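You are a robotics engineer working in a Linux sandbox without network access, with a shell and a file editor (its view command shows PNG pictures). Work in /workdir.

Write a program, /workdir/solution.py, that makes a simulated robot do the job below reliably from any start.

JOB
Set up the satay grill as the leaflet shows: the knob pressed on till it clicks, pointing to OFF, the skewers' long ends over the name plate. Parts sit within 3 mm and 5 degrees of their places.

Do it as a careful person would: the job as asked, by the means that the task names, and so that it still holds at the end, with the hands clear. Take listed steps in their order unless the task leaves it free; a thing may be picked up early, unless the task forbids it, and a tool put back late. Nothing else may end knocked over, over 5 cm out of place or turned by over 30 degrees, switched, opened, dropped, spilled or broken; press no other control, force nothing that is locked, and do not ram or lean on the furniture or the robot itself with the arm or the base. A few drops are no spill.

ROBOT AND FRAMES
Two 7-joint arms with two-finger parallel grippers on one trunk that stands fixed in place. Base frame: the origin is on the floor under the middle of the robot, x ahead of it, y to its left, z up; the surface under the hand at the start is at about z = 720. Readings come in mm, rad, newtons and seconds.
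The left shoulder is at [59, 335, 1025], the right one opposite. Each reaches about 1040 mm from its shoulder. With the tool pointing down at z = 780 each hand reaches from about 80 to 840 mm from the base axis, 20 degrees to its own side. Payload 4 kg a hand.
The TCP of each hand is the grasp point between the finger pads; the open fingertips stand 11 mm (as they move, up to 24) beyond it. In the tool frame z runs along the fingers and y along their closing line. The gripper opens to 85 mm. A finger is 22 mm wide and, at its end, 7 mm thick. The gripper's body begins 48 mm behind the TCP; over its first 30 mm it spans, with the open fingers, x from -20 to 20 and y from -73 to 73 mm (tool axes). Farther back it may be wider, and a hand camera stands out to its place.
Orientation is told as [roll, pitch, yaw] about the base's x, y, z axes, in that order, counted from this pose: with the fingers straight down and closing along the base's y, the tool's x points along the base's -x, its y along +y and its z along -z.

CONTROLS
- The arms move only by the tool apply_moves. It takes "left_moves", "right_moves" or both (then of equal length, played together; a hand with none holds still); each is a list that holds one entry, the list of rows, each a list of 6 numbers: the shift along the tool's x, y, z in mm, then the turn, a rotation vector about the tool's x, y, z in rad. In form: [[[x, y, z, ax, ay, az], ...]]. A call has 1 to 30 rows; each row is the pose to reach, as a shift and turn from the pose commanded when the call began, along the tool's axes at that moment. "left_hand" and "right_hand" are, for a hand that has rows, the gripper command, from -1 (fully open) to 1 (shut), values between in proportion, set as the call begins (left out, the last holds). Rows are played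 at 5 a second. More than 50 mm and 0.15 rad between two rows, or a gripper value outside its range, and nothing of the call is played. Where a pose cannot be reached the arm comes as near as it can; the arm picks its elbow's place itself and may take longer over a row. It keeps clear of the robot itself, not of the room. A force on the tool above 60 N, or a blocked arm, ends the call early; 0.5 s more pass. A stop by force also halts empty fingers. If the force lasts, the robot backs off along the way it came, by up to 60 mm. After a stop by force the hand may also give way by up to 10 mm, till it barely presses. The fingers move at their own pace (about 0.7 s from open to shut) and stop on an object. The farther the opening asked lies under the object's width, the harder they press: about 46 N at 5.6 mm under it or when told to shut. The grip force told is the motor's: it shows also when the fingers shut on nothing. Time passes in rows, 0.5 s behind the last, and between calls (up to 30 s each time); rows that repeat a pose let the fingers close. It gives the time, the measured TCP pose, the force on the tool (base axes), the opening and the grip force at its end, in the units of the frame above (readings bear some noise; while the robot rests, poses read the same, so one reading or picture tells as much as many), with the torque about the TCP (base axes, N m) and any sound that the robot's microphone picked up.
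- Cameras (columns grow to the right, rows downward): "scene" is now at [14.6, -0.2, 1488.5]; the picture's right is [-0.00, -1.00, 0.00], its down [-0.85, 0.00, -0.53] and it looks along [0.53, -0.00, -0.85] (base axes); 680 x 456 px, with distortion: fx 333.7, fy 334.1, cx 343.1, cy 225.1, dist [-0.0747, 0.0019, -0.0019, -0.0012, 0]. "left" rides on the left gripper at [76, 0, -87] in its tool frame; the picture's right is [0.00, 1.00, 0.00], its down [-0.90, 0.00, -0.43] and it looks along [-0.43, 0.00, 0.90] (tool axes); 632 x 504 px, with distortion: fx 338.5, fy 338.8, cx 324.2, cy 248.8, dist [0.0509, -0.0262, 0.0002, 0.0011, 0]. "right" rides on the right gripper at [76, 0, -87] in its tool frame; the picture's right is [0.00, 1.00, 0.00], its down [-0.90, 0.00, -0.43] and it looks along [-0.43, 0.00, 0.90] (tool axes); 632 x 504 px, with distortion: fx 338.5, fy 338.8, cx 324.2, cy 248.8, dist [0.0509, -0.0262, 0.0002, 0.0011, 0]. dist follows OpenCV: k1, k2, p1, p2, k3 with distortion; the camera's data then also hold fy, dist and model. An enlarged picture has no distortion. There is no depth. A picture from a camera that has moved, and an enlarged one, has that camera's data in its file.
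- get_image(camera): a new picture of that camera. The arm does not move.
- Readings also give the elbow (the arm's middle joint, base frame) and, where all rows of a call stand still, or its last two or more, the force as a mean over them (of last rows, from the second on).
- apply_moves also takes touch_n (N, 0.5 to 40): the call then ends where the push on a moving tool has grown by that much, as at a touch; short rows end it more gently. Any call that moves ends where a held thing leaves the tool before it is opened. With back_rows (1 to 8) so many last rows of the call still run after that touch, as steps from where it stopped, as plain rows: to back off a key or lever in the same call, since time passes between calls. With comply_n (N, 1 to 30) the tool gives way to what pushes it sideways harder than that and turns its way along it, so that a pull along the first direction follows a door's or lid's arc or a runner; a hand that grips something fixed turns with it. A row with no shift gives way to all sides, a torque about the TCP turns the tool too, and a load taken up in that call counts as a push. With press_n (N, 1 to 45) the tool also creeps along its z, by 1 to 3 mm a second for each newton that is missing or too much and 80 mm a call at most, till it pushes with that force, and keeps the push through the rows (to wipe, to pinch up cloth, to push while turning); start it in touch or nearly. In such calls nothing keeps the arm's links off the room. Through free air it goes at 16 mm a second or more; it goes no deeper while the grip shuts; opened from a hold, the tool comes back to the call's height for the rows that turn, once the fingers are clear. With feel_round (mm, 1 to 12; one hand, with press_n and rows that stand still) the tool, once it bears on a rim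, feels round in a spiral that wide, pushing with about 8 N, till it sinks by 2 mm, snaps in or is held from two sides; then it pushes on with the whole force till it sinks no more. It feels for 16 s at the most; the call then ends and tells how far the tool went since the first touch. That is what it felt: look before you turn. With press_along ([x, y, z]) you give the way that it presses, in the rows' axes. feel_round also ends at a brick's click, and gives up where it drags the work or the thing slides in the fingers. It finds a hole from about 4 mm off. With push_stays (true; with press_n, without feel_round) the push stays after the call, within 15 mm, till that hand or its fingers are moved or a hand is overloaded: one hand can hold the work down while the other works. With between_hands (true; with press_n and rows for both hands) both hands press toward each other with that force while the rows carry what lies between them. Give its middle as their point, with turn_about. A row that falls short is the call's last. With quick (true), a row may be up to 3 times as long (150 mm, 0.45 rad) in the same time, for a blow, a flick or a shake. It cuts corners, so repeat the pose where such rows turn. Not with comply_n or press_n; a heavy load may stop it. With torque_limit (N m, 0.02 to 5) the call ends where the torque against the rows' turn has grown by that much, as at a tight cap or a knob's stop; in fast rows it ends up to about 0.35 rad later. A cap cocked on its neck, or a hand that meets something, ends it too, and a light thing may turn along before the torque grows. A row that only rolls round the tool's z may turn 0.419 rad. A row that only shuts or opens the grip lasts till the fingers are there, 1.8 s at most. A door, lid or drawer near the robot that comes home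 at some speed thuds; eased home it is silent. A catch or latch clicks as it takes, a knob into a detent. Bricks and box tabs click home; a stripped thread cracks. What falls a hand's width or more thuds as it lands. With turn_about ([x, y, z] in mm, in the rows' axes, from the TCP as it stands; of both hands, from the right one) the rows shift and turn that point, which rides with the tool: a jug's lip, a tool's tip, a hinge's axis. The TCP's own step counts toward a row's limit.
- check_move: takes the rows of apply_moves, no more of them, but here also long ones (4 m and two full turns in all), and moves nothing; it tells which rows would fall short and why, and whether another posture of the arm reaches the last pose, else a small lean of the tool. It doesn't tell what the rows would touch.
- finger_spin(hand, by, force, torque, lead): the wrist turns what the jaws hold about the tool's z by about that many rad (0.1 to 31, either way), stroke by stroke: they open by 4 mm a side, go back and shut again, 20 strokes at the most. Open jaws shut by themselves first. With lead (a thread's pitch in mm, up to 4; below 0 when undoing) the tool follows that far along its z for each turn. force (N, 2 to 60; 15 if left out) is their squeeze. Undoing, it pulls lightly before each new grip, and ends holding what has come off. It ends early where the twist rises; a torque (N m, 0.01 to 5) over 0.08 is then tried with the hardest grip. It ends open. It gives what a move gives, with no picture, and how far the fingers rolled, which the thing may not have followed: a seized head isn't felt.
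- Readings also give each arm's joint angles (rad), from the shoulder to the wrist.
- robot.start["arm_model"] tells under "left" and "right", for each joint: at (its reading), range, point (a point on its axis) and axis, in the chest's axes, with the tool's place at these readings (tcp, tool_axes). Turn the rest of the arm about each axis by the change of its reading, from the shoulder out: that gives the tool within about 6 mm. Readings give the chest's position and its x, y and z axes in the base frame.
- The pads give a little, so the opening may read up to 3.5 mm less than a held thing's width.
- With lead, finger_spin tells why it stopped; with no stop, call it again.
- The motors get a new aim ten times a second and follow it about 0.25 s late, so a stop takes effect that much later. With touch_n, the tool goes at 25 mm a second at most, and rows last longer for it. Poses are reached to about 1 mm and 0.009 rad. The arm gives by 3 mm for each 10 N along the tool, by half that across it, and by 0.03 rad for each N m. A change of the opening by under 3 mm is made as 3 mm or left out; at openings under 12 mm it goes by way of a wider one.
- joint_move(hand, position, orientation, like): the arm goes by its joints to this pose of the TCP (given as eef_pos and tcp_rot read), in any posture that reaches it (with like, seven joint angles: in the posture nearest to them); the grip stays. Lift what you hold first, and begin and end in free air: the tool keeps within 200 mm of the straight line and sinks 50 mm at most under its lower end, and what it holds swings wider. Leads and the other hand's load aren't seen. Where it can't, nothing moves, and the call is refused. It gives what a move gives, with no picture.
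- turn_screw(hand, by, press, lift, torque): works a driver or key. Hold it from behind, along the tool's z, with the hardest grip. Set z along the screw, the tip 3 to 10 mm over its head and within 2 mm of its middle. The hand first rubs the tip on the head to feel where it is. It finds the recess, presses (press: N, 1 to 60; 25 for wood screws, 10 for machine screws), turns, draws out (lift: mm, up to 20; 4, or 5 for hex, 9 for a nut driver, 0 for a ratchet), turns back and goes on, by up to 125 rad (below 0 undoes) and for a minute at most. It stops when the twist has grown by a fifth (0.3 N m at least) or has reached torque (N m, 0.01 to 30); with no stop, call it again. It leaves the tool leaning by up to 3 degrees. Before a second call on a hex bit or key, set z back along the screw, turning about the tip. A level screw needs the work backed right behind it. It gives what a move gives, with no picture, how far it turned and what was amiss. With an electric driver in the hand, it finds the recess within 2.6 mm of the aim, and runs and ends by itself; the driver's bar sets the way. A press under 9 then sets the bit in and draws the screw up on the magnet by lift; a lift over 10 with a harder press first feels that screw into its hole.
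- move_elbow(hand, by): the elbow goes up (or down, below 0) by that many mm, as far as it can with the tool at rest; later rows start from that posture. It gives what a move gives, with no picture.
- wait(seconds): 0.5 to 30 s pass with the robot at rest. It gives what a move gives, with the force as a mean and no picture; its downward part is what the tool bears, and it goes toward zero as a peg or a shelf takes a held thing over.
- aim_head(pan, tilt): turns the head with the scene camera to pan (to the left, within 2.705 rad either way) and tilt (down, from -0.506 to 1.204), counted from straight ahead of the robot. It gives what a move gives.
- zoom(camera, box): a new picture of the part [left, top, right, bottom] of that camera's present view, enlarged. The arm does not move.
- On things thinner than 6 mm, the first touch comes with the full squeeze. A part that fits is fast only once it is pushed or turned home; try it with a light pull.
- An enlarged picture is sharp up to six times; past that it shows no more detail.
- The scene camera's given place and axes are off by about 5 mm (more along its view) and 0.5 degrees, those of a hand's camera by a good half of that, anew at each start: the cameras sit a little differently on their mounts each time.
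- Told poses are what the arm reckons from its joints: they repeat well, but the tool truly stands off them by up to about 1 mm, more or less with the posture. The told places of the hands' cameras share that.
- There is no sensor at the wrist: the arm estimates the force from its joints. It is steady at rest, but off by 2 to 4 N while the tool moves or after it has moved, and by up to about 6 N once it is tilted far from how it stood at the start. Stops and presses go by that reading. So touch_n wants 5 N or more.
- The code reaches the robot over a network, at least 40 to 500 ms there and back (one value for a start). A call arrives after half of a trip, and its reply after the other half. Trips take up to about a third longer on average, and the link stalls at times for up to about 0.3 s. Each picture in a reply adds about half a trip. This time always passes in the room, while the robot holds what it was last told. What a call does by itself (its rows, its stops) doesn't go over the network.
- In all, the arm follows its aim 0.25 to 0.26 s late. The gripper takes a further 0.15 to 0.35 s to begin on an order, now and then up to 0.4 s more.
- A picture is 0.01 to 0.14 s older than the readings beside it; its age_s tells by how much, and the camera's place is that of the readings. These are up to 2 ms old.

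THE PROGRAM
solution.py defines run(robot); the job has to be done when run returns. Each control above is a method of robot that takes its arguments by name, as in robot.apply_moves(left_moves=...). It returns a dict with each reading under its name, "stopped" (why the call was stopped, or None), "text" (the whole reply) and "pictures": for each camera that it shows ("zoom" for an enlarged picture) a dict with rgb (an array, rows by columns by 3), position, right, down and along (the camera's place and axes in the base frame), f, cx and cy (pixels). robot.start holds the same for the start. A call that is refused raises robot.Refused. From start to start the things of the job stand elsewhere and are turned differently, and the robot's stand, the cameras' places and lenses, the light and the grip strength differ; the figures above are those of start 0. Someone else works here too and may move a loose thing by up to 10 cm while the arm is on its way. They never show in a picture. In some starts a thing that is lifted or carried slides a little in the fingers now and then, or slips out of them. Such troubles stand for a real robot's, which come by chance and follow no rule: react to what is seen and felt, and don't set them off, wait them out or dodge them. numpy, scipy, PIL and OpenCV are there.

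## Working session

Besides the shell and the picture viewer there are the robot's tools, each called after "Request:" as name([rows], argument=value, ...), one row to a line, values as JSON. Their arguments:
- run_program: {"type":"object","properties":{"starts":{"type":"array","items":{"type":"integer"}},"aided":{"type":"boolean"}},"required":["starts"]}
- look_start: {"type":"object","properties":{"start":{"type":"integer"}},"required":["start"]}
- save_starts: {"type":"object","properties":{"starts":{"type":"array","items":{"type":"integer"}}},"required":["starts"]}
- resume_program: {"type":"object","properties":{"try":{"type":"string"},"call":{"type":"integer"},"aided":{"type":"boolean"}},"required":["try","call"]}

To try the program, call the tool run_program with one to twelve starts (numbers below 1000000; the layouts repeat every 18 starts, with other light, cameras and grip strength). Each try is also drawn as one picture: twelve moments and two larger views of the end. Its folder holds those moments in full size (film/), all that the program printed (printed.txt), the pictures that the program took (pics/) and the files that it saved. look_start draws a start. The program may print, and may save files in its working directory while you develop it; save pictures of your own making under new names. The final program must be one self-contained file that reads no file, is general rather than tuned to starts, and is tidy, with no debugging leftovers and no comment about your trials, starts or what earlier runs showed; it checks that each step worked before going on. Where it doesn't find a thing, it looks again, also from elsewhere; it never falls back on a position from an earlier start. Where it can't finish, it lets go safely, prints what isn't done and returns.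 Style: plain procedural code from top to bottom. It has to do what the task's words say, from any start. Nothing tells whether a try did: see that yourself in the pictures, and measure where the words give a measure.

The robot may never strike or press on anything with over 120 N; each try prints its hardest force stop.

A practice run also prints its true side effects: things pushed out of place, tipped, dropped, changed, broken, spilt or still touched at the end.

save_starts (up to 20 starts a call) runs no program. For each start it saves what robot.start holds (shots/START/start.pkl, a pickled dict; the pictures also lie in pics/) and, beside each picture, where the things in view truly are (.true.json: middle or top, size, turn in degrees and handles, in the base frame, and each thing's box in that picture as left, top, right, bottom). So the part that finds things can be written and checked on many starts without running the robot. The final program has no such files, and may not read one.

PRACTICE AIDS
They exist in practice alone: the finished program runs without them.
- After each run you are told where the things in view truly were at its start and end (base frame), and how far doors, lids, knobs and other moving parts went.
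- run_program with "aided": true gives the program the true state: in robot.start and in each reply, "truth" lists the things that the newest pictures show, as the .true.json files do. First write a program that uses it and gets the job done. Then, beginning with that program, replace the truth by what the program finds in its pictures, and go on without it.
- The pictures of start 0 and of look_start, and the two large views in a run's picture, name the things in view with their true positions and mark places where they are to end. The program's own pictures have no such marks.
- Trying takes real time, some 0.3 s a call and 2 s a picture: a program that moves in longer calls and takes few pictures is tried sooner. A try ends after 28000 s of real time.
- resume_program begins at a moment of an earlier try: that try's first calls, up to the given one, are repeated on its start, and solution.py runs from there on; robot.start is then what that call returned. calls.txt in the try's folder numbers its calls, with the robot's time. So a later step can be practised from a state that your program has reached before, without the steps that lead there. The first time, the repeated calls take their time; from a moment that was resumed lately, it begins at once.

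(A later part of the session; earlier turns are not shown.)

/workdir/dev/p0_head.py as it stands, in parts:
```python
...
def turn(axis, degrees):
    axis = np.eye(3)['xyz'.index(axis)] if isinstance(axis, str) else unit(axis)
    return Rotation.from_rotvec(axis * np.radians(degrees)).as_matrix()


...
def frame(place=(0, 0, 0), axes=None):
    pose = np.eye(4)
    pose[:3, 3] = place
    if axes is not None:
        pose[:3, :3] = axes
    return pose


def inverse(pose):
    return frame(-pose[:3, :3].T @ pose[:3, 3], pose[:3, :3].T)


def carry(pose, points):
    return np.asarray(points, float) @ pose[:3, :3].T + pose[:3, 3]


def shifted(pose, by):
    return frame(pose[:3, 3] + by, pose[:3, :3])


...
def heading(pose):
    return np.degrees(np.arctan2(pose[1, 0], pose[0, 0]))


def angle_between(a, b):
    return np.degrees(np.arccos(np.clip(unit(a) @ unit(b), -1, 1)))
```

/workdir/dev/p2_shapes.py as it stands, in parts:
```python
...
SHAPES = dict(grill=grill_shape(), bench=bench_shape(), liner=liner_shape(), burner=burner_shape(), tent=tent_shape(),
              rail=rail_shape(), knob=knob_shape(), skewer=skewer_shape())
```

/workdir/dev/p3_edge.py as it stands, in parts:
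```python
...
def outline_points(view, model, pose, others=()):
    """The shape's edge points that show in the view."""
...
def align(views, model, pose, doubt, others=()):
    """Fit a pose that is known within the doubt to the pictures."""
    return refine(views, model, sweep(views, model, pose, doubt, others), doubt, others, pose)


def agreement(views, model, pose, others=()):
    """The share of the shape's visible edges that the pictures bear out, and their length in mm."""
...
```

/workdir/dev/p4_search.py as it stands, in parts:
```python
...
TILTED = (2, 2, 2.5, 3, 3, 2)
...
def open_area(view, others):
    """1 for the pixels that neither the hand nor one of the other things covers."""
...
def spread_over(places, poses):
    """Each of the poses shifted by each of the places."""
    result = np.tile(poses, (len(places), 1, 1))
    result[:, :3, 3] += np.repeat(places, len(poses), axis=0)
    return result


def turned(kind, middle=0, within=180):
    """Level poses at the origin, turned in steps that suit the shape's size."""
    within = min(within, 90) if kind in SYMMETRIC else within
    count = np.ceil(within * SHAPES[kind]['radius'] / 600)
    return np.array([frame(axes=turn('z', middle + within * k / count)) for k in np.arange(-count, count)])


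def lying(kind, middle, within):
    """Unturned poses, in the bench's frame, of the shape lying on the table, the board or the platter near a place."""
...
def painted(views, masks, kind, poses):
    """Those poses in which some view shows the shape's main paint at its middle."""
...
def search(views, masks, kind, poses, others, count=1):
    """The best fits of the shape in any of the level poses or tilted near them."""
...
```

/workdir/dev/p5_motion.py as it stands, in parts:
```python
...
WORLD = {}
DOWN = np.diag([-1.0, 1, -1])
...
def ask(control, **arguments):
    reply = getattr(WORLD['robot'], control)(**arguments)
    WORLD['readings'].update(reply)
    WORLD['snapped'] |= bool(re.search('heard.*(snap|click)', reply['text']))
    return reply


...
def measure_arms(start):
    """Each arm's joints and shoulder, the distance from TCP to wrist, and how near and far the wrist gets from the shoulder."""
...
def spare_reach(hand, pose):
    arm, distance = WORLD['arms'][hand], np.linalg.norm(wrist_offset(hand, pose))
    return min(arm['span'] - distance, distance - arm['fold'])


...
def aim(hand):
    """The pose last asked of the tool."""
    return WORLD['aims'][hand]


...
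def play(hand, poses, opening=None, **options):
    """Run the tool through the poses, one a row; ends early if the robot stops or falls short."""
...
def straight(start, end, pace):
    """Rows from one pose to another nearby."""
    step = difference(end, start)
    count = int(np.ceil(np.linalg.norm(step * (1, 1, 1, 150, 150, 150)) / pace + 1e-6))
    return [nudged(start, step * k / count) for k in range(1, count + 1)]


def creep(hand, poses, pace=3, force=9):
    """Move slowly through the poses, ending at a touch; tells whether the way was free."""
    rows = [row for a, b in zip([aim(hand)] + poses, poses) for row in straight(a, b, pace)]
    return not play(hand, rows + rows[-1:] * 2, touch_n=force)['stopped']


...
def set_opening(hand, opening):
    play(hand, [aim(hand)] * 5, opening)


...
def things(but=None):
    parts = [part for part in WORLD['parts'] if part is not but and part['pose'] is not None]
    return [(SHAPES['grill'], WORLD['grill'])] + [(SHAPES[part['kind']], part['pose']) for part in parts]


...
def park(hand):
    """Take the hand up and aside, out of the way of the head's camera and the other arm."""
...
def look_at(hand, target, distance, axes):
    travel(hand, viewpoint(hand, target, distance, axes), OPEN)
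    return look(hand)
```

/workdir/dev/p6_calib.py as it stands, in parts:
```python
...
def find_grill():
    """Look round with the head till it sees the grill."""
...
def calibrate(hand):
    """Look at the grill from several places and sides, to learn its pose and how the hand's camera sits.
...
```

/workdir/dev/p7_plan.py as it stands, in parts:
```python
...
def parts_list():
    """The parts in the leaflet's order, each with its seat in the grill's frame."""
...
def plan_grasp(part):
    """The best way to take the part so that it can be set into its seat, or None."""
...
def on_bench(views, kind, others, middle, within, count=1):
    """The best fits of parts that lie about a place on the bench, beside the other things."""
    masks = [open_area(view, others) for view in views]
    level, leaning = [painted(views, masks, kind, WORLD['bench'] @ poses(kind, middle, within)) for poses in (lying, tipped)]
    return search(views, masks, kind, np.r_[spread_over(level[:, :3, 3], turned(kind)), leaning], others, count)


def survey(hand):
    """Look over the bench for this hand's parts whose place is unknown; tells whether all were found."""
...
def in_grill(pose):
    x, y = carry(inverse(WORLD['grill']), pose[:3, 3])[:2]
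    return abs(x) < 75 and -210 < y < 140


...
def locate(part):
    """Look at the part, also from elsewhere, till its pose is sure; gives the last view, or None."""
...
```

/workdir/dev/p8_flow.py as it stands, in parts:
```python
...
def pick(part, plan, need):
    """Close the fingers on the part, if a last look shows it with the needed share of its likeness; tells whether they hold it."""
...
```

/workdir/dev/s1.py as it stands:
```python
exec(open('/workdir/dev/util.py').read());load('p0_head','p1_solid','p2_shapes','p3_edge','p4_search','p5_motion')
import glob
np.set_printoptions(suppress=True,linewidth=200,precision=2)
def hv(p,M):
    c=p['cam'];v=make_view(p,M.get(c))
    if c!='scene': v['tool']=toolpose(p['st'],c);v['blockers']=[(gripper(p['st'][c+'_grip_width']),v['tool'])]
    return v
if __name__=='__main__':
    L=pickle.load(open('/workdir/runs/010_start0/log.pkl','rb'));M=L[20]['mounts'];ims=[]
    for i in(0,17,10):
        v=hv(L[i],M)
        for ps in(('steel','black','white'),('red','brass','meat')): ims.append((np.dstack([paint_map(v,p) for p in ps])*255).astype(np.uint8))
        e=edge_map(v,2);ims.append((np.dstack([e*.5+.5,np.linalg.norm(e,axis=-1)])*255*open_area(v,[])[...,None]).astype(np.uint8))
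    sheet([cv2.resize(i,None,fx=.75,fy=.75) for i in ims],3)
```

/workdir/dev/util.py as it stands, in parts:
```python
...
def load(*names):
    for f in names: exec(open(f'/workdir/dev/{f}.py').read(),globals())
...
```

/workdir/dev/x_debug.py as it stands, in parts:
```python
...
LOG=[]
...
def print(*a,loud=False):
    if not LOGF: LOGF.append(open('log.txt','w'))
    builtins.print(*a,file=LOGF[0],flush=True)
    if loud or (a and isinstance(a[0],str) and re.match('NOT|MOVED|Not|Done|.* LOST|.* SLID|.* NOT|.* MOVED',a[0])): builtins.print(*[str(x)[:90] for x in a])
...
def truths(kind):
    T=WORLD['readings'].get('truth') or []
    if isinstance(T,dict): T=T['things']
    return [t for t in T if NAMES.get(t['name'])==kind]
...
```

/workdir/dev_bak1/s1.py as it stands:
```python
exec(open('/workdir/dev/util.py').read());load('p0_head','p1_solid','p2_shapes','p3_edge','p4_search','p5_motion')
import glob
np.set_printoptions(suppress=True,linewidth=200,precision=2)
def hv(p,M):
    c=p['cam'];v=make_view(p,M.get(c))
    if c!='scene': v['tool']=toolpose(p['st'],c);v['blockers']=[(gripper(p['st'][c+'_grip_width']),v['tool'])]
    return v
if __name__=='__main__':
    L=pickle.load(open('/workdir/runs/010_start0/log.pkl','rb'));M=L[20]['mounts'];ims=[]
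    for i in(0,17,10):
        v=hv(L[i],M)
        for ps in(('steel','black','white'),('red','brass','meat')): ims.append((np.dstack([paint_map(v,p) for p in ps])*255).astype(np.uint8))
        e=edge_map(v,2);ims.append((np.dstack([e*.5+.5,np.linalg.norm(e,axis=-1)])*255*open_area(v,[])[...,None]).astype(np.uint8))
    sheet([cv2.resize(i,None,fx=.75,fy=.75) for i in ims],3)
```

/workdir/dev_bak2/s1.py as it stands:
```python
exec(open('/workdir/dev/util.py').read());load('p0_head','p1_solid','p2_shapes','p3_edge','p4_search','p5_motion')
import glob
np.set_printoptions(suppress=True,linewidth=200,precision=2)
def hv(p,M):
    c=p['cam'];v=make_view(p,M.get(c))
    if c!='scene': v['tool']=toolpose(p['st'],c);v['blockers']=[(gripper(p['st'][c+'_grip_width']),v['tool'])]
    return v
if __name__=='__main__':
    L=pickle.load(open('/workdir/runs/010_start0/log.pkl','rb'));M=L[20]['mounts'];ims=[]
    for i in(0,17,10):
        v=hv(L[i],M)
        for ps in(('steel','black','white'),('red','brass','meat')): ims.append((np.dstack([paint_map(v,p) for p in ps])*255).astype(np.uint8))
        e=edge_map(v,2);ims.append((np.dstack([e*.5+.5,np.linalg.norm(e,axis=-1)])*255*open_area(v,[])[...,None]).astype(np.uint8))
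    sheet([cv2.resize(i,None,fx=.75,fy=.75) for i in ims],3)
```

```bash
cd /workdir; cat > dev/x_drop1.py <<'E'

def set_up_grill():
    park('right');park('left');find_grill();calibrate('right');survey('right')
    rng=np.random.default_rng(int(abs(WORLD['robot'].start['left_eef_pos'][0])*10))
    for i in (7,5,6,2,0,1):
        part=WORLD['parts'][i];hand='right'
        if locate(part) is None: print('NOT located',part['kind']);continue
        plan=plan_grasp(part)
        if not pick(part,plan,0.6): print('NOT picked');continue
        h=rng.uniform(40,130);creep(hand,[shifted(aim(hand),(0,0,42))],5,12)
        goal=shifted(aim(hand),(0,0,h-42));rows=straight(aim(hand),goal,20)
        play(hand,rows+[goal]*2)
        set_opening(hand,part['width']+8);ask('wait',seconds=2);part['held']=None
        tag=part['kind']
        for yaw in (180,140):
            look_at(hand,carry(part['pose'],(0,0,0)),part['distance']+20,turn('z',yaw)@DOWN);LOG[-1]['tag']=f'drop {tag}';LOG[-1]['part']=i
        c=carry(part['pose'],part['model']['box'].mean(0));ts=truths(tag)
        t=min(ts,key=lambda t:np.linalg.norm(t['centre']-c)) if ts else None
        print('DROP',tag,round(h),len(LOG)-1,t and ((t['centre']-c).round(0),t['tilt']),loud=True)
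    return 'test'
E
cat > b_x.sh <<'E'
cd /workdir; cat dev/p0_head.py dev/p1_solid.py dev/p2_shapes.py dev/p3_edge.py dev/p4_search.py dev/p5_motion.py dev/p6_calib.py dev/p7_plan.py dev/p8_flow.py dev/x_debug.py dev/$1.py > solution.py; python3 -m py_compile solution.py
E
sh b_x.sh x_drop1
```

```text
(no output)
```

Request:
run_program(starts=[46,47,48,49,51,52], aided=true)

```text
start 46: the program ran to its end; ended at 347 s after 132 calls; force stops 0; side effects: none; picture: runs/014_start46/film.png
truly, at the start (base frame, mm): drip liner middle [585.0, -525.0, 744.0], turned 0.0 degrees; burner tube middle [439.0, -70.0, 756.0], turned -90.0 degrees; flame tent middle [466.0, -412.0, 751.0], turned -62.0 degrees; flame tent middle [585.0, -401.0, 751.0], turned 0.0 degrees; flame tent middle [695.0, -401.0, 751.0], turned 0.0 degrees; notched rail middle [526.0, -80.0, 748.0], turned -90.0 degrees; notched rail middle [483.0, -80.0, 748.0], turned -90.0 degrees; satay skewer middle [460.0, 200.0, 748.0], turned 0.0 degrees; satay skewer middle [510.0, 200.0, 748.0], turned 0.0 degrees; satay skewer middle [560.0, 200.0, 748.0], turned 0.0 degrees; satay skewer middle [610.0, 200.0, 748.0], turned 0.0 degrees; satay skewer middle [660.0, 200.0, 748.0], turned 0.0 degrees; satay skewer middle [710.0, 200.0, 748.0], turned 0.0 degrees; grill knob middle [445.0, -254.0, 749.0], turned 66.0 degrees; leaf platter middle [585.0, 201.0, 737.0], turned -90.0 degrees; grill body middle [635.0, -144.0, 784.0], turned -90.0 degrees
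truly, at the end (base frame, mm): drip liner middle [585.0, -524.0, 744.0], turned 0.0 degrees; burner tube middle [439.0, -71.0, 756.0], turned -90.0 degrees; flame tent middle [466.0, -413.0, 751.0], turned -63.0 degrees; flame tent middle [585.0, -401.0, 751.0], turned 0.0 degrees; flame tent middle [695.0, -401.0, 751.0], turned 0.0 degrees; notched rail middle [500.0, -81.0, 740.0], turned -91.0 degrees; notched rail middle [481.0, -81.0, 748.0], turned -90.0 degrees; satay skewer middle [460.0, 200.0, 748.0], turned 0.0 degrees; satay skewer middle [510.0, 200.0, 748.0], turned 0.0 degrees; satay skewer middle [560.0, 200.0, 748.0], turned 0.0 degrees; satay skewer middle [610.0, 200.0, 748.0], turned 0.0 degrees; satay skewer middle [660.0, 200.0, 748.0], turned 0.0 degrees; satay skewer middle [710.0, 200.0, 748.0], turned 0.0 degrees; grill knob middle [445.0, -255.0, 749.0], turned 65.0 degrees; grill body middle [635.0, -144.0, 784.0], turned -90.0 degrees; leaf platter middle [585.0, 201.0, 737.0], turned -90.0 degrees
NOTE 124.3 heard: thud
DROP knob 126 12 (array([-0., -1.,  1.]), 0)
DROP rail 57 16 (array([-0., -1., -0.]), 0)
NOTE 222.7 heard: thud
DROP rail 100 20 (array([-25.,  -1.,  -8.]), 101)
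DROP tent 114 24 (array([ 0., -2., -1.]), 0)
NOTE 293.6 heard: thud
DROP liner 83 28 (array([ 1., -0., -2.]), 0)
DROP burner 58 32 (array([ 0., -2.,  0.]), 0)
Not done: test. Still to fit: liner, burner, tent, tent, tent, rail, rail, knob, skewer, skewer, skewer, skewer, skewer,

start 47: the program ran to its end; ended at 351 s after 147 calls; force stops 0; side effects: none; picture: runs/014_start47/film.png
truly, at the start (base frame, mm): drip liner middle [487.0, -447.0, 744.0], turned 170.0 degrees; burner tube middle [389.0, 30.0, 756.0], turned -90.0 degrees; flame tent middle [425.0, -301.0, 751.0], turned 0.0 degrees; flame tent middle [535.0, -301.0, 751.0], turned 0.0 degrees; flame tent middle [645.0, -301.0, 751.0], turned 0.0 degrees; notched rail middle [476.0, 20.0, 748.0], turned -90.0 degrees; notched rail middle [433.0, 20.0, 748.0], turned -90.0 degrees; satay skewer middle [410.0, 300.0, 748.0], turned 0.0 degrees; satay skewer middle [460.0, 300.0, 748.0], turned 0.0 degrees; satay skewer middle [510.0, 300.0, 748.0], turned 0.0 degrees; satay skewer middle [560.0, 300.0, 748.0], turned 0.0 degrees; satay skewer middle [610.0, 300.0, 748.0], turned 0.0 degrees; satay skewer middle [660.0, 300.0, 748.0], turned 0.0 degrees; grill knob middle [373.0, -213.0, 749.0], turned 102.0 degrees; grill body middle [585.0, -44.0, 784.0], turned -90.0 degrees; grill board middle [535.0, -30.0, 739.0], turned -90.0 degrees
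truly, at the end (base frame, mm): drip liner middle [487.0, -446.0, 744.0], turned 170.0 degrees; burner tube middle [390.0, 29.0, 756.0], turned -90.0 degrees; flame tent middle [425.0, -301.0, 751.0], turned -1.0 degrees; flame tent middle [535.0, -301.0, 751.0], turned 0.0 degrees; flame tent middle [645.0, -301.0, 751.0], turned 0.0 degrees; notched rail middle [508.0, 19.0, 740.0], turned -90.0 degrees; notched rail middle [434.0, 19.0, 748.0], turned -90.0 degrees; satay skewer middle [410.0, 300.0, 748.0], turned 0.0 degrees; satay skewer middle [460.0, 300.0, 748.0], turned 0.0 degrees; satay skewer middle [510.0, 300.0, 748.0], turned 0.0 degrees; satay skewer middle [560.0, 300.0, 748.0], turned 0.0 degrees; satay skewer middle [610.0, 300.0, 748.0], turned 0.0 degrees; satay skewer middle [660.0, 300.0, 748.0], turned 0.0 degrees; grill knob middle [377.0, -230.0, 749.0], turned 102.0 degrees; leaf platter middle [535.0, 301.0, 737.0], turned -90.0 degrees; grill body middle [585.0, -44.0, 784.0], turned -90.0 degrees
DROP knob 127 12 (array([  4., -16.,   0.]), 0)
DROP rail 70 16 (array([ 2., -1., -1.]), 0)
DROP rail 106 20 (array([33., -0., -8.]), 101)
DROP tent 57 24 (array([ 1., -0., -1.]), 0)
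DROP liner 67 28 (array([ 1.,  1., -1.]), 0)
NOTE 334.5 heard: thud
DROP burner 128 32 (array([ 1., -1.,  0.]), 0)
Not done: test. Still to fit: liner, burner, tent, tent, tent, rail, rail, knob, skewer, skewer, skewer, skewer, skewer,

start 48: the program ran to its end; ended at 320 s after 130 calls; force stops 0; side effects: none; picture: runs/014_start48/film.png
truly, at the start (base frame, mm): drip liner middle [554.0, -445.0, 744.0], turned -157.0 degrees; burner tube middle [439.0, 30.0, 756.0], turned -90.0 degrees; flame tent middle [475.0, -301.0, 751.0], turned 0.0 degrees; flame tent middle [585.0, -301.0, 751.0], turned 0.0 degrees; flame tent middle [718.0, -297.0, 751.0], turned -175.0 degrees; notched rail middle [526.0, 20.0, 748.0], turned -90.0 degrees; notched rail middle [483.0, 20.0, 748.0], turned -90.0 degrees; satay skewer middle [460.0, 300.0, 748.0], turned 0.0 degrees; satay skewer middle [510.0, 300.0, 748.0], turned 0.0 degrees; satay skewer middle [560.0, 300.0, 748.0], turned 0.0 degrees; satay skewer middle [610.0, 300.0, 748.0], turned 0.0 degrees; satay skewer middle [660.0, 300.0, 748.0], turned 0.0 degrees; satay skewer middle [710.0, 300.0, 748.0], turned 0.0 degrees; grill knob middle [493.0, -166.0, 749.0], turned 104.0 degrees; grill body middle [635.0, -44.0, 784.0], turned -90.0 degrees; grill board middle [585.0, -30.0, 739.0], turned -90.0 degrees
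truly, at the end (base frame, mm): drip liner middle [554.0, -444.0, 744.0], turned -157.0 degrees; burner tube middle [437.0, 29.0, 758.0], turned -90.0 degrees; flame tent middle [474.0, -301.0, 751.0], turned 0.0 degrees; flame tent middle [585.0, -301.0, 751.0], turned 0.0 degrees; flame tent middle [718.0, -297.0, 751.0], turned -175.0 degrees; notched rail middle [529.0, 19.0, 748.0], turned -90.0 degrees; notched rail middle [469.0, 17.0, 740.0], turned -91.0 degrees; satay skewer middle [460.0, 300.0, 748.0], turned 0.0 degrees; satay skewer middle [510.0, 300.0, 748.0], turned 0.0 degrees; satay skewer middle [560.0, 300.0, 748.0], turned 0.0 degrees; satay skewer middle [610.0, 300.0, 748.0], turned 0.0 degrees; satay skewer middle [660.0, 300.0, 748.0], turned 0.0 degrees; satay skewer middle [710.0, 300.0, 748.0], turned 0.0 degrees; grill knob middle [492.0, -167.0, 749.0], turned 104.0 degrees; leaf platter middle [585.0, 301.0, 737.0], turned -90.0 degrees; grill body middle [635.0, -44.0, 784.0], turned -90.0 degrees
knob NOT gripped #10 [-0.99331198  0.45512303 -4.09761867]
NOT picked
NOTE 126.7 heard: thud
DROP rail 91 14 (array([-13.,  -3.,  -9.]), 101)
NOTE 178.0 heard: thud
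DROP rail 111 18 (array([ 4., -1., -0.]), 0)
DROP tent 59 22 (array([-0., -0., -1.]), 0)
DROP liner 78 26 (array([ 1.,  1., -1.]), 0)
NOTE 303.3 heard: thud
DROP burner 90 30 (array([-0., -0.,  2.]), 68)
Not done: test. Still to fit: liner, burner, tent, tent, tent, rail, rail, knob, skewer, skewer, skewer, skewer, skewer,

start 49: the program ran to its end; ended at 326 s after 152 calls; force stops 0; side effects: none; picture: runs/014_start49/film.png
truly, at the start (base frame, mm): drip liner middle [604.0, -442.0, 744.0], turned 169.0 degrees; burner tube middle [489.0, 30.0, 756.0], turned -90.0 degrees; flame tent middle [506.0, -303.0, 751.0], turned -66.0 degrees; flame tent middle [635.0, -301.0, 751.0], turned 0.0 degrees; flame tent middle [745.0, -301.0, 751.0], turned 0.0 degrees; notched rail middle [576.0, 20.0, 748.0], turned -90.0 degrees; notched rail middle [533.0, 20.0, 748.0], turned -90.0 degrees; satay skewer middle [510.0, 300.0, 748.0], turned 0.0 degrees; satay skewer middle [560.0, 300.0, 748.0], turned 0.0 degrees; satay skewer middle [610.0, 300.0, 748.0], turned 0.0 degrees; satay skewer middle [660.0, 300.0, 748.0], turned 0.0 degrees; satay skewer middle [710.0, 300.0, 748.0], turned 0.0 degrees; satay skewer middle [760.0, 300.0, 748.0], turned 0.0 degrees; grill knob middle [488.0, -176.0, 749.0], turned -113.0 degrees; leaf platter middle [635.0, 301.0, 737.0], turned -90.0 degrees; grill board middle [635.0, -30.0, 739.0], turned -90.0 degrees
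truly, at the end (base frame, mm): drip liner middle [603.0, -443.0, 744.0], turned 170.0 degrees; burner tube middle [489.0, 29.0, 756.0], turned -90.0 degrees; flame tent middle [506.0, -303.0, 751.0], turned -66.0 degrees; flame tent middle [635.0, -301.0, 751.0], turned 0.0 degrees; flame tent middle [745.0, -301.0, 751.0], turned 0.0 degrees; notched rail middle [609.0, 20.0, 740.0], turned -90.0 degrees; notched rail middle [536.0, 19.0, 748.0], turned -90.0 degrees; satay skewer middle [510.0, 300.0, 748.0], turned 0.0 degrees; satay skewer middle [560.0, 300.0, 748.0], turned 0.0 degrees; satay skewer middle [610.0, 300.0, 748.0], turned 0.0 degrees; satay skewer middle [660.0, 300.0, 748.0], turned 0.0 degrees; satay skewer middle [710.0, 300.0, 748.0], turned 0.0 degrees; satay skewer middle [760.0, 300.0, 748.0], turned 0.0 degrees; grill knob middle [488.0, -175.0, 749.0], turned -111.0 degrees; leaf platter middle [635.0, 301.0, 737.0], turned -90.0 degrees
NOTE 104.6 heard: thud
DROP knob 88 12 (array([1., 2., 0.]), 0)
DROP rail 68 16 (array([ 2., -0., -0.]), 0)
NOTE 186.6 heard: thud
DROP rail 104 20 (array([33.,  1., -8.]), 101)
DROP tent 46 24 (array([ 1.,  1., -1.]), 0)
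NOTE 258.8 heard: thud
DROP liner 122 28 (array([-0.,  0., -1.]), 0)
NOTE 310.0 heard: thud
DROP burner 128 32 (array([ 0., -0., -0.]), 0)
Not done: test. Still to fit: liner, burner, tent, tent, tent, rail, rail, knob, skewer, skewer, skewer, skewer, skewer,

start 51: the program ran to its end; ended at 320 s after 137 calls; force stops 0; side effects: none; picture: runs/014_start51/film.png
truly, at the start (base frame, mm): drip liner middle [485.0, -425.0, 744.0], turned 0.0 degrees; burner tube middle [339.0, 30.0, 756.0], turned -90.0 degrees; flame tent middle [375.0, -301.0, 751.0], turned 0.0 degrees; flame tent middle [485.0, -301.0, 751.0], turned 0.0 degrees; flame tent middle [595.0, -301.0, 751.0], turned 0.0 degrees; notched rail middle [426.0, 20.0, 748.0], turned -90.0 degrees; notched rail middle [383.0, 20.0, 748.0], turned -90.0 degrees; satay skewer middle [360.0, 300.0, 748.0], turned 0.0 degrees; satay skewer middle [410.0, 300.0, 748.0], turned 0.0 degrees; satay skewer middle [460.0, 300.0, 748.0], turned 0.0 degrees; satay skewer middle [510.0, 300.0, 748.0], turned 0.0 degrees; satay skewer middle [560.0, 300.0, 748.0], turned 0.0 degrees; satay skewer middle [610.0, 300.0, 748.0], turned 0.0 degrees; grill knob middle [381.0, -159.0, 749.0], turned 171.0 degrees; grill body middle [535.0, -44.0, 784.0], turned -90.0 degrees; leaf platter middle [485.0, 301.0, 737.0], turned -90.0 degrees
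truly, at the end (base frame, mm): drip liner middle [485.0, -425.0, 744.0], turned 0.0 degrees; burner tube middle [339.0, 29.0, 756.0], turned -90.0 degrees; flame tent middle [374.0, -301.0, 751.0], turned 0.0 degrees; flame tent middle [485.0, -301.0, 751.0], turned 0.0 degrees; flame tent middle [595.0, -301.0, 751.0], turned 0.0 degrees; notched rail middle [425.0, 19.0, 748.0], turned -90.0 degrees; notched rail middle [383.0, 19.0, 748.0], turned -90.0 degrees; satay skewer middle [360.0, 300.0, 748.0], turned 0.0 degrees; satay skewer middle [410.0, 300.0, 748.0], turned 0.0 degrees; satay skewer middle [460.0, 300.0, 748.0], turned 0.0 degrees; satay skewer middle [510.0, 300.0, 748.0], turned 0.0 degrees; satay skewer middle [560.0, 300.0, 748.0], turned 0.0 degrees; satay skewer middle [610.0, 300.0, 748.0], turned 0.0 degrees; grill knob middle [389.0, -164.0, 749.0], turned 164.0 degrees; leaf platter middle [485.0, 301.0, 737.0], turned -90.0 degrees; grill body middle [535.0, -44.0, 784.0], turned -90.0 degrees
NOTE 98.1 heard: thud
DROP knob 126 12 (array([ 8., -5.,  0.]), 0)
DROP rail 82 16 (array([-0., -1., -0.]), 0)
DROP rail 93 20 (array([-2., -1., -0.]), 0)
DROP tent 72 24 (array([-1.,  0., -0.]), 0)
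DROP liner 41 28 (array([ 0.,  0., -1.]), 0)
NOTE 303.3 heard: thud
DROP burner 98 32 (array([ 1., -1.,  0.]), 0)
Not done: test. Still to fit: liner, burner, tent, tent, tent, rail, rail, knob, skewer, skewer, skewer, skewer, skewer,

start 52: the program ran to its end; ended at 308 s after 133 calls; force stops 0; side effects: none; picture: runs/014_start52/film.png
truly, at the start (base frame, mm): drip liner middle [535.0, -425.0, 744.0], turned 0.0 degrees; burner tube middle [389.0, 30.0, 756.0], turned -90.0 degrees; flame tent middle [425.0, -301.0, 751.0], turned 0.0 degrees; flame tent middle [535.0, -301.0, 751.0], turned 0.0 degrees; flame tent middle [645.0, -301.0, 751.0], turned 0.0 degrees; notched rail middle [476.0, 20.0, 748.0], turned -90.0 degrees; notched rail middle [433.0, 20.0, 748.0], turned -90.0 degrees; satay skewer middle [410.0, 300.0, 748.0], turned 0.0 degrees; satay skewer middle [460.0, 300.0, 748.0], turned 0.0 degrees; satay skewer middle [510.0, 300.0, 748.0], turned 0.0 degrees; satay skewer middle [560.0, 300.0, 748.0], turned 0.0 degrees; satay skewer middle [610.0, 300.0, 748.0], turned 0.0 degrees; satay skewer middle [660.0, 300.0, 748.0], turned 0.0 degrees; grill knob middle [410.0, -151.0, 749.0], turned -57.0 degrees; grill body middle [585.0, -44.0, 784.0], turned -90.0 degrees; leaf platter middle [535.0, 301.0, 737.0], turned -90.0 degrees
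truly, at the end (base frame, mm): drip liner middle [535.0, -425.0, 744.0], turned -1.0 degrees; burner tube middle [389.0, 30.0, 756.0], turned -90.0 degrees; flame tent middle [425.0, -302.0, 751.0], turned 0.0 degrees; flame tent middle [535.0, -301.0, 751.0], turned 0.0 degrees; flame tent middle [645.0, -301.0, 751.0], turned 0.0 degrees; notched rail middle [481.0, 20.0, 748.0], turned -91.0 degrees; notched rail middle [434.0, 19.0, 748.0], turned -90.0 degrees; satay skewer middle [410.0, 300.0, 748.0], turned 0.0 degrees; satay skewer middle [460.0, 300.0, 748.0], turned 0.0 degrees; satay skewer middle [510.0, 300.0, 748.0], turned 0.0 degrees; satay skewer middle [560.0, 300.0, 748.0], turned 0.0 degrees; satay skewer middle [610.0, 300.0, 748.0], turned 0.0 degrees; satay skewer middle [660.0, 300.0, 748.0], turned 0.0 degrees; grill knob middle [409.0, -152.0, 749.0], turned -56.0 degrees; leaf platter middle [535.0, 301.0, 737.0], turned -90.0 degrees; grill body middle [585.0, -44.0, 784.0], turned -90.0 degrees
NOTE 97.4 heard: thud
DROP knob 92 12 (array([ 0., -0.,  0.]), 0)
NOTE 130.9 heard: thud
DROP rail 105 16 (array([ 1., -0., -1.]), 0)
DROP rail 75 20 (array([ 5.,  1., -0.]), 0)
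NOTE 213.7 heard: thud
DROP tent 115 24 (array([ 1., -1., -1.]), 0)
DROP liner 74 28 (array([ 1.,  0., -1.]), 0)
NOTE 291.9 heard: thud
DROP burner 86 32 (array([0., 0., 0.]), 0)
Not done: test. Still to fit: liner, burner, tent, tent, tent, rail, rail, knob, skewer, skewer, skewer, skewer, skewer,
```

```bash
cd /workdir; cat dev/util.py; python3 - <<'E'
import pickle,numpy as np,cv2
ims=[]
for r,i in(('46',19),('47',19),('48',13),('48',29),('48',30),('46',31)):
    L=pickle.load(open(f'runs/014_start{r}/log.pkl','rb'));ims.append(np.asarray(L[i]['rgb'],np.uint8))
cv2.imwrite('pics/m.png',np.vstack([np.hstack(ims[:3]),np.hstack(ims[3:])])[...,::-1])
E
```

```text
import sys,pickle,json,os,time
from PIL import Image
def load(*names):
    for f in names: exec(open(f'/workdir/dev/{f}.py').read(),globals())
R0=np.diag([-1.,1,-1]) if 'np' in globals() else None
def toolpose(st,cam):
    return frame(st[cam+'_eef_pos'],Rotation.from_euler('xyz',st[cam+'_tcp_rot']).as_matrix()@np.diag([-1.,1,-1]))
def draw(view,items,sc=1.5,hull=False,text=None):
    im=cv2.resize(view['rgb'].astype(np.uint8),None,fx=sc,fy=sc,interpolation=cv2.INTER_CUBIC)
    for m,T in items:
        if hull:
            u,d=project(view,carry(T,m['hull']));U=u[d>0]
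        else:
            idx=outline_points(view,m,T,[o for o in items if o[1] is not T])
            if len(idx)==0: continue
            U=project(view,carry(T,m['points'][idx]))[0]
        for u in U:
            u=(u+.5)*sc-.5
            if abs(u).max()<5000: cv2.circle(im,(int(u[0]*16),int(u[1]*16)),10,(0,255,0),-1,cv2.LINE_AA,4)
    if text: cv2.putText(im,text,(3,12),0,.45,(0,255,255),1,cv2.LINE_AA)
    return im
def sheet(ims,cols,out='/workdir/pics/m.png'):
    h=max(i.shape[0] for i in ims);w=max(i.shape[1] for i in ims)
    W=np.zeros((h*((len(ims)+cols-1)//cols),w*cols,3),np.uint8)
    for k,i in enumerate(ims): W[h*(k//cols):h*(k//cols)+i.shape[0],w*(k%cols):w*(k%cols)+i.shape[1]]=i
    Image.fromarray(W).save(out)
```

View /workdir/pics/m.png

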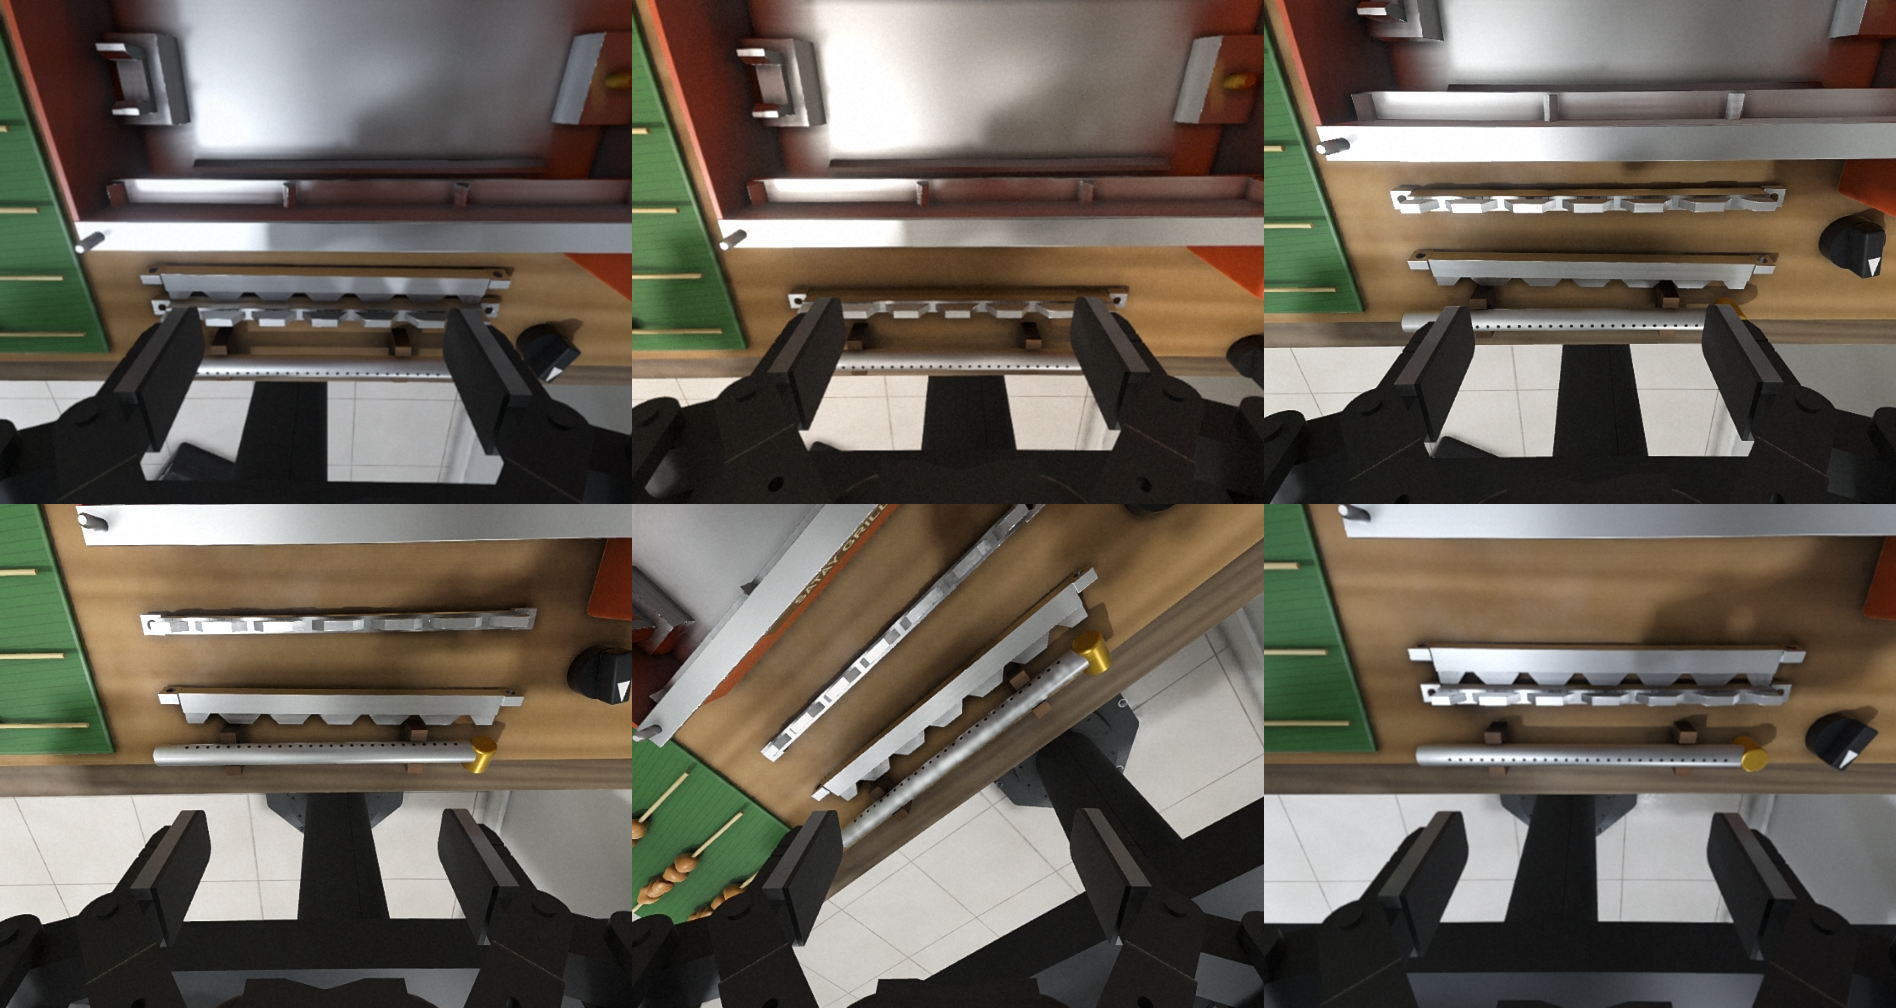

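```bash
cd /workdir; export OMP_NUM_THREADS=1 OPENBLAS_NUM_THREADS=1; cat > dev/r1.py <<'E'
exec(open('/workdir/dev/s1.py').read().split("if __name__")[0]);load('p6_calib','p7_plan')
def note(*a): pass
def world(p):
    WORLD.update(grill=p['grill'],bench=p['grill'],parts=[dict(q,model=SHAPES[q['kind']]) for q in p['parts']])
if __name__=='__main__':
  for d in sorted(glob.glob('/workdir/runs/014_start*'))+sorted(glob.glob('/workdir/runs/013_start*')):
    L=pickle.load(open(d+'/log.pkl','rb'))
    for i,p in enumerate(L):
        if p['tag'] in('drop burner',) or (p['tag'].startswith(' burner found') and '013' in d):
            world(p);part=WORLD['parts'][1];v=hv(p,p['mounts']);o=things(part);m=SHAPES['burner']
            P=p['fits']['found'][1] if 'fits' in p else align([v],m,part['pose'],TILTED,o)
            out=[]
            for r in range(-150,181,30):
                Q=P@frame(axes=turn('x',r));Q=align([v],m,Q,(1,1,1,8,.5,.5),o);a,n=agreement([v],m,Q,o)
                out.append((a,n,np.degrees(np.arctan2(Q[2,1],Q[2,2]))))
            out=np.array(out);print(d[-11:],i,' '.join(f'{100*a:.0f}' for a in out[:,0]),'|',out[out[:,0].argmax(),2].round(),out[((out[:,0]-.3)*out[:,1]).argmax(),2].round(), out[5,1].round(),out[-1,1].round())
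E
python3 dev/r1.py
```

```text
014_start46 31 47 49 46 39 40 67 45 52 51 49 57 62 | 0.0 0.0 806.0 591.0
014_start46 32 50 51 49 35 46 74 42 49 51 51 58 62 | -1.0 -1.0 808.0 580.0
014_start47 31 44 43 36 35 36 62 40 52 44 47 49 54 | 1.0 1.0 806.0 592.0
014_start47 32 40 40 40 31 39 71 35 43 41 43 45 50 | -1.0 -1.0 798.0 573.0
014_start48 29 64 60 79 79 47 45 53 65 66 69 69 66 | -69.0 -69.0 804.0 595.0
014_start48 30 60 56 54 67 43 40 45 59 55 63 64 59 | -66.0 -66.0 790.0 562.0
014_start49 31 57 56 50 43 43 79 52 59 56 58 60 66 | 1.0 1.0 806.0 593.0
014_start49 32 60 62 62 46 57 82 45 63 62 62 64 73 | 1.0 1.0 813.0 586.0
014_start51 31 41 42 38 34 44 62 45 44 44 44 49 54 | 1.0 1.0 806.0 592.0
014_start51 32 42 42 40 31 44 72 36 41 42 45 50 52 | -0.0 -0.0 807.0 578.0
014_start52 31 46 46 40 37 45 72 44 52 48 48 51 56 | 2.0 2.0 806.0 591.0
014_start52 32 46 47 44 32 45 75 38 48 48 47 54 55 | -0.0 -0.0 812.0 583.0
013_start37 21 54 52 55 44 41 72 41 47 54 52 53 67 | -0.0 -0.0 796.0 553.0
013_start37 26 52 54 54 40 39 67 42 55 54 53 52 66 | -2.0 -2.0 800.0 553.0
013_start38 21 63 61 62 59 46 80 46 53 63 62 64 78 | -1.0 -1.0 798.0 551.0
013_start38 26 56 53 56 57 40 71 42 56 55 55 53 64 | -2.0 -2.0 793.0 556.0
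013_start39 23 57 55 57 46 42 81 42 54 55 56 62 71 | -0.0 -0.0 795.0 553.0
013_start39 28 55 56 58 43 41 76 41 43 58 54 54 69 | 1.0 1.0 783.0 538.0
013_start40 21 56 55 56 45 49 79 40 49 56 54 55 70 | -0.0 -0.0 796.0 551.0
013_start40 26 62 58 57 44 42 76 43 43 61 57 53 72 | -1.0 -1.0 798.0 551.0
013_start41 21 60 56 60 48 43 80 48 57 59 56 58 74 | -0.0 -0.0 796.0 551.0
013_start41 26 58 50 52 57 40 72 42 41 53 50 51 66 | -1.0 -1.0 798.0 553.0
013_start44 21 55 54 54 45 40 74 45 47 54 53 57 69 | -1.0 -1.0 798.0 551.0
013_start44 26 55 53 56 53 40 71 41 53 52 53 56 64 | -1.0 -1.0 798.0 553.0
013_start45 21 55 54 55 43 40 78 40 51 54 52 56 68 | 0.0 0.0 798.0 551.0
013_start45 26 56 54 58 52 44 73 42 42 60 57 55 69 | -1.0 -1.0 798.0 551.0
013_start46 21 56 54 57 46 42 73 46 48 56 55 55 68 | -1.0 -1.0 796.0 551.0
013_start46 26 47 52 54 50 38 66 37 51 49 48 46 63 | -2.0 -2.0 791.0 553.0
```

```bash
cd /workdir; export OMP_NUM_THREADS=1 OPENBLAS_NUM_THREADS=1; cat > dev/r2.py <<'E'
exec(open('/workdir/dev/r1.py').read().split("if __name__")[0])
def side(views,kind,others,middle,within,roll):
    masks=[open_area(v,others) for v in views]
    level=painted(views,masks,kind,WORLD['bench']@lying(kind,middle,within))
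    return search(views,masks,kind,spread_over(level[:,:3,3],turned(kind)@frame((0,0,6.3),turn('x',roll))),others)
cases=[('014_start46',(19,20),6),('014_start47',(19,20),5),('014_start48',(13,14),5),('014_start49',(19,20),6),('014_start51',(15,16,19,20),None),('013_start45',(53,54,55,57,58,59,60,61),5)]
for r,ids,k in cases[int(sys.argv[1])::2]:
    L=pickle.load(open(f'/workdir/runs/{r}/log.pkl','rb'))
    for i in ids:
        p=L[i];world(p);part=WORLD['parts'][p.get('part',k)];v=hv(p,p['mounts']);o=things(part);t=time.time()
        mid=np.array([-120,25,0]);res=[on_bench([v],'rail',o,mid,130)]+[side([v],'rail',o,mid,130,r_) for r_ in(101,-101)]
        print(r[-7:],i,*[f"| {f[0][0]:.2f} {carry(inverse(WORLD['grill']),carry(f[0][1],(0,0,13))).round()} {heading(f[0][1]):.0f} {np.degrees(np.arctan2(f[0][1][2,1],f[0][1][2,2])):.0f}" if f else '| -' for f in res],round(time.time()-t,1))
E
python3 dev/r2.py 0 > /tmp/a & python3 dev/r2.py 1 > /tmp/b; wait; cat /tmp/a /tmp/b
```

```text
Traceback (most recent call last):
Traceback (most recent call last):
  File "/workdir/dev/r2.py", line 1, in <module>
    exec(open('/workdir/dev/r1.py').read().split("if __name__")[0])
    ~~~~^^^^^^^^^^^^^^^^^^^^^^^^^^^^^^^^^^^^^^^^^^^^^^^^^^^^^^^^^^^
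  File "<string>", line 1
    exec(open('/workdir/dev/s1.py').read().split("
                                                 ^
SyntaxError: unterminated string literal (detected at line 1)
  File "/workdir/dev/r2.py", line 1, in <module>
    exec(open('/workdir/dev/r1.py').read().split("if __name__")[0])
    ~~~~^^^^^^^^^^^^^^^^^^^^^^^^^^^^^^^^^^^^^^^^^^^^^^^^^^^^^^^^^^^
  File "<string>", line 1
    exec(open('/workdir/dev/s1.py').read().split("
                                                 ^
SyntaxError: unterminated string literal (detected at line 1)
```

```bash
cd /workdir; export OMP_NUM_THREADS=1 OPENBLAS_NUM_THREADS=1; head -4 dev/r1.py > dev/r0.py; sed -i '1s/.*/exec(open("\/workdir\/dev\/r0.py").read())/' dev/r2.py; python3 dev/r2.py 0 > /tmp/a & python3 dev/r2.py 1 > /tmp/b; wait; cat /tmp/a /tmp/b
```

```text
start46 19 | 0.31 [-223.   19.    6.] -93 44 | 0.76 [-241.    5.  -15.] -91 122 | 0.51 [-241.   13.  -16.] 90 -101 4.4
start46 20 | 0.33 [-235.  -41.    1.] -87 47 | 0.24 [-243.   91.  -11.] -93 101 | 0.26 [-243.   54.  -12.] 90 -101 4.4
start48 13 | 0.21 [-229.  -42.    9.] -95 49 | 0.60 [-166.   22.    5.] -91 99 | 0.69 [-166.   22.    5.] 89 -101 4.5
start48 14 | 0.25 [-233.   92.    6.] 93 -53 | 0.11 [-160.   98.    0.] 89 112 | 0.69 [-166.   22.    5.] 89 -101 4.4
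start51 15 | 0.44 [-152.   24.   13.] -90 -0 | 0.14 [-243.  -55.  -12.] -94 101 | 0.14 [-244.   63.  -12.] 86 -132 4.1
start51 16 | 0.52 [-152.   25.   13.] -90 -0 | 0.19 [-152.   83.    4.] -91 101 | 0.17 [-152.  135.    5.] 85 -101 4.9
start51 19 | 0.53 [-110.   24.   13.] 90 0 | 0.55 [-239.    8.  -14.] -91 101 | 0.31 [-101.   24.   10.] 95 -94 4.5
start51 20 | 0.34 [-230.   57.    6.] 93 -42 | 0.34 [-103.   62.   12.] -90 69 | 0.18 [-106.   69.    7.] -86 -109 4.6
start47 19 | 0.37 [-225.  -14.    3.] -94 45 | 0.46 [-238.   -7.  -14.] -92 101 | 0.41 [-241.   64.  -17.] 89 -101 4.2
start47 20 | 0.40 [-223.   91.   13.] 91 -47 | 0.25 [-242.  122.  -12.] -90 101 | 0.28 [-242.  104.  -12.] 90 -101 4.6
start49 19 | 0.31 [-221.  -42.   12.] 94 -44 | 0.48 [-238.    3.  -15.] -92 101 | 0.44 [-241.   52.  -18.] 92 -98 4.3
start49 20 | 0.31 [-230.  143.    6.] 92 -42 | 0.20 [-243.  116.  -12.] -90 101 | 0.24 [-243.   85.  -12.] 90 -101 4.4
start45 53 | 0.19 [-136.   23.   13.] -90 -0 | 0.21 [-256.  157.   -6.] -91 101 | 0.14 [-246.  162.  -12.] 90 -101 4.2
start45 54 | 0.17 [-121.    5.   13.] -90 -0 | 0.26 [-254. -107.   -8.] -85 103 | 0.12 [-245.  157.  -12.] 90 -101 4.6
start45 55 | 0.16 [-140.   15.   13.] -90 0 | 0.34 [-132.   23.   10.] -90 91 | 0.54 [-132.   23.    6.] 90 -101 4.8
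start45 57 | 0.12 [-250. -103.   -2.] -86 -0 | 0.15 [-246. -118.  -10.] -91 101 | 0.15 [-230.  -80.  -11.] -90 -101 4.2
start45 58 | 0.15 [-124.   14.   13.] -90 -0 | 0.37 [-133.   23.    9.] -90 90 | 0.54 [-132.   23.    5.] 90 -101 4.7
start45 59 | 0.12 [-253.  -25.   -2.] -91 0 | 0.29 [-131.   28.    3.] -90 101 | 0.18 [-249.  -39.  -11.] 90 -78 5.0
start45 60 | 0.23 [-243. -106.    0.] 91 -68 | 0.16 [-230.  -80.  -11.] 89 101 | 0.15 [-230.  -79.  -11.] -91 -101 5.3
start45 61 | - | - | - 0.1
```

```bash
cd /workdir; export OMP_NUM_THREADS=1 OPENBLAS_NUM_THREADS=1; cat > dev/r3.py <<'E'
exec(open("/workdir/dev/r0.py").read())
R={}
for d in sorted(glob.glob('/workdir/runs/013_start*'))[:6]:
    L=pickle.load(open(d+'/log.pkl','rb'))
    for i,p in enumerate(L):
        for w in('found','hover'):
            if w in p.get('fits',{}):
                kind,P,k=p['fits'][w];world(p);part=WORLD['parts'][k];v=hv(p,p['mounts']);m=SHAPES[kind]
                a=m['length'][outline_points(v,m,P,things(part))].sum();b=m['length'][outline_points(v,m,P)].sum()
                R.setdefault((kind,w,bool(in_grill(P))),[]).append(a/max(b,1))
for k,v in R.items(): print(k,np.round(np.percentile(v,[0,10,50]),2))
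E
python3 dev/r3.py
```

```text
('liner', 'found', False) [1. 1. 1.]
('liner', 'hover', False) [1. 1. 1.]
('liner', 'found', True) [1. 1. 1.]
('burner', 'found', False) [1. 1. 1.]
('burner', 'hover', False) [1. 1. 1.]
('burner', 'found', True) [0.98 0.99 1.  ]
('tent', 'found', False) [1. 1. 1.]
('tent', 'hover', False) [1. 1. 1.]
('tent', 'found', True) [0.97 0.98 1.  ]
('rail', 'found', False) [1. 1. 1.]
('rail', 'hover', False) [1. 1. 1.]
('rail', 'found', True) [1. 1. 1.]
('knob', 'found', False) [0.77 0.88 1.  ]
('knob', 'hover', False) [0.75 0.88 1.  ]
('knob', 'found', True) [1. 1. 1.]
('skewer', 'found', False) [1. 1. 1.]
('skewer', 'hover', False) [1. 1. 1.]
('skewer', 'found', True) [0.94 0.94 1.  ]
('skewer', 'hover', True) [0.96 0.96 0.98]
```

```bash
cd /workdir; export OMP_NUM_THREADS=1 OPENBLAS_NUM_THREADS=1; cat > dev/r4.py <<'E'
exec(open("/workdir/dev/r0.py").read())
seen=set()
for s in range(18):
    st=pickle.load(open(f'/workdir/shots/{s}/start.pkl','rb'))
    T=[t for f in glob.glob(f'/workdir/shots/{s}/pics/*.true.json') for t in (lambda j:j['things'] if isinstance(j,dict) else j)(json.load(open(f)))]
    g=[t for t in T if t['name']=='grill body']
    c=[t for t in T if t['name']=='burner tube'][0]['centre'];G=frame((c[0]+196,c[1]-35,735))
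    key=tuple(np.round(G[:2,3]/10))
    if key in seen: continue
    seen.add(key)
    WORLD.update(arms=measure_arms(st),grill=G,bench=G,parts=parts_list());out=[]
    for k in(1,5,6):
        part=WORLD['parts'][k];part.update(hand='left',pose=frame((470,0,925),turn('x',-45)));p=plan_grasp(part);part['pose']=None
        out.append(p and (round(p['cost']),round(spare_reach('left',G@p['seat']@p['grip'])),round(angle_between(p['grip'][:3,2],(0,0,-1)))))
    print(s,G[:2,3],out,WORLD['arms']['left']['span'].round())
E
python3 dev/r4.py
```

```text
0 [585.  -5.] [(3, 95, 0), (4, 46, 0), (4, 148, 0)] 735.0
1 [ 685. -105.] [(16, 39, 13), None, (9, 45, 10)] 735.0
2 [ 635. -105.] [(10, 32, 8), (21, 38, 30), (4, 50, 0)] 735.0
6 [685.  -5.] [(7, 50, 8), (27, 22, 30), (4, 67, 0)] 735.0
7 [635.  -5.] [(3, 54, 0), (13, 28, 10), (4, 108, 0)] 735.0
8 [535.  -5.] [(3, 136, 0), (4, 89, 0), (4, 187, 0)] 735.0
9 [535. -55.] [(2, 105, 0), (4, 61, 0), (4, 155, 0)] 735.0
```

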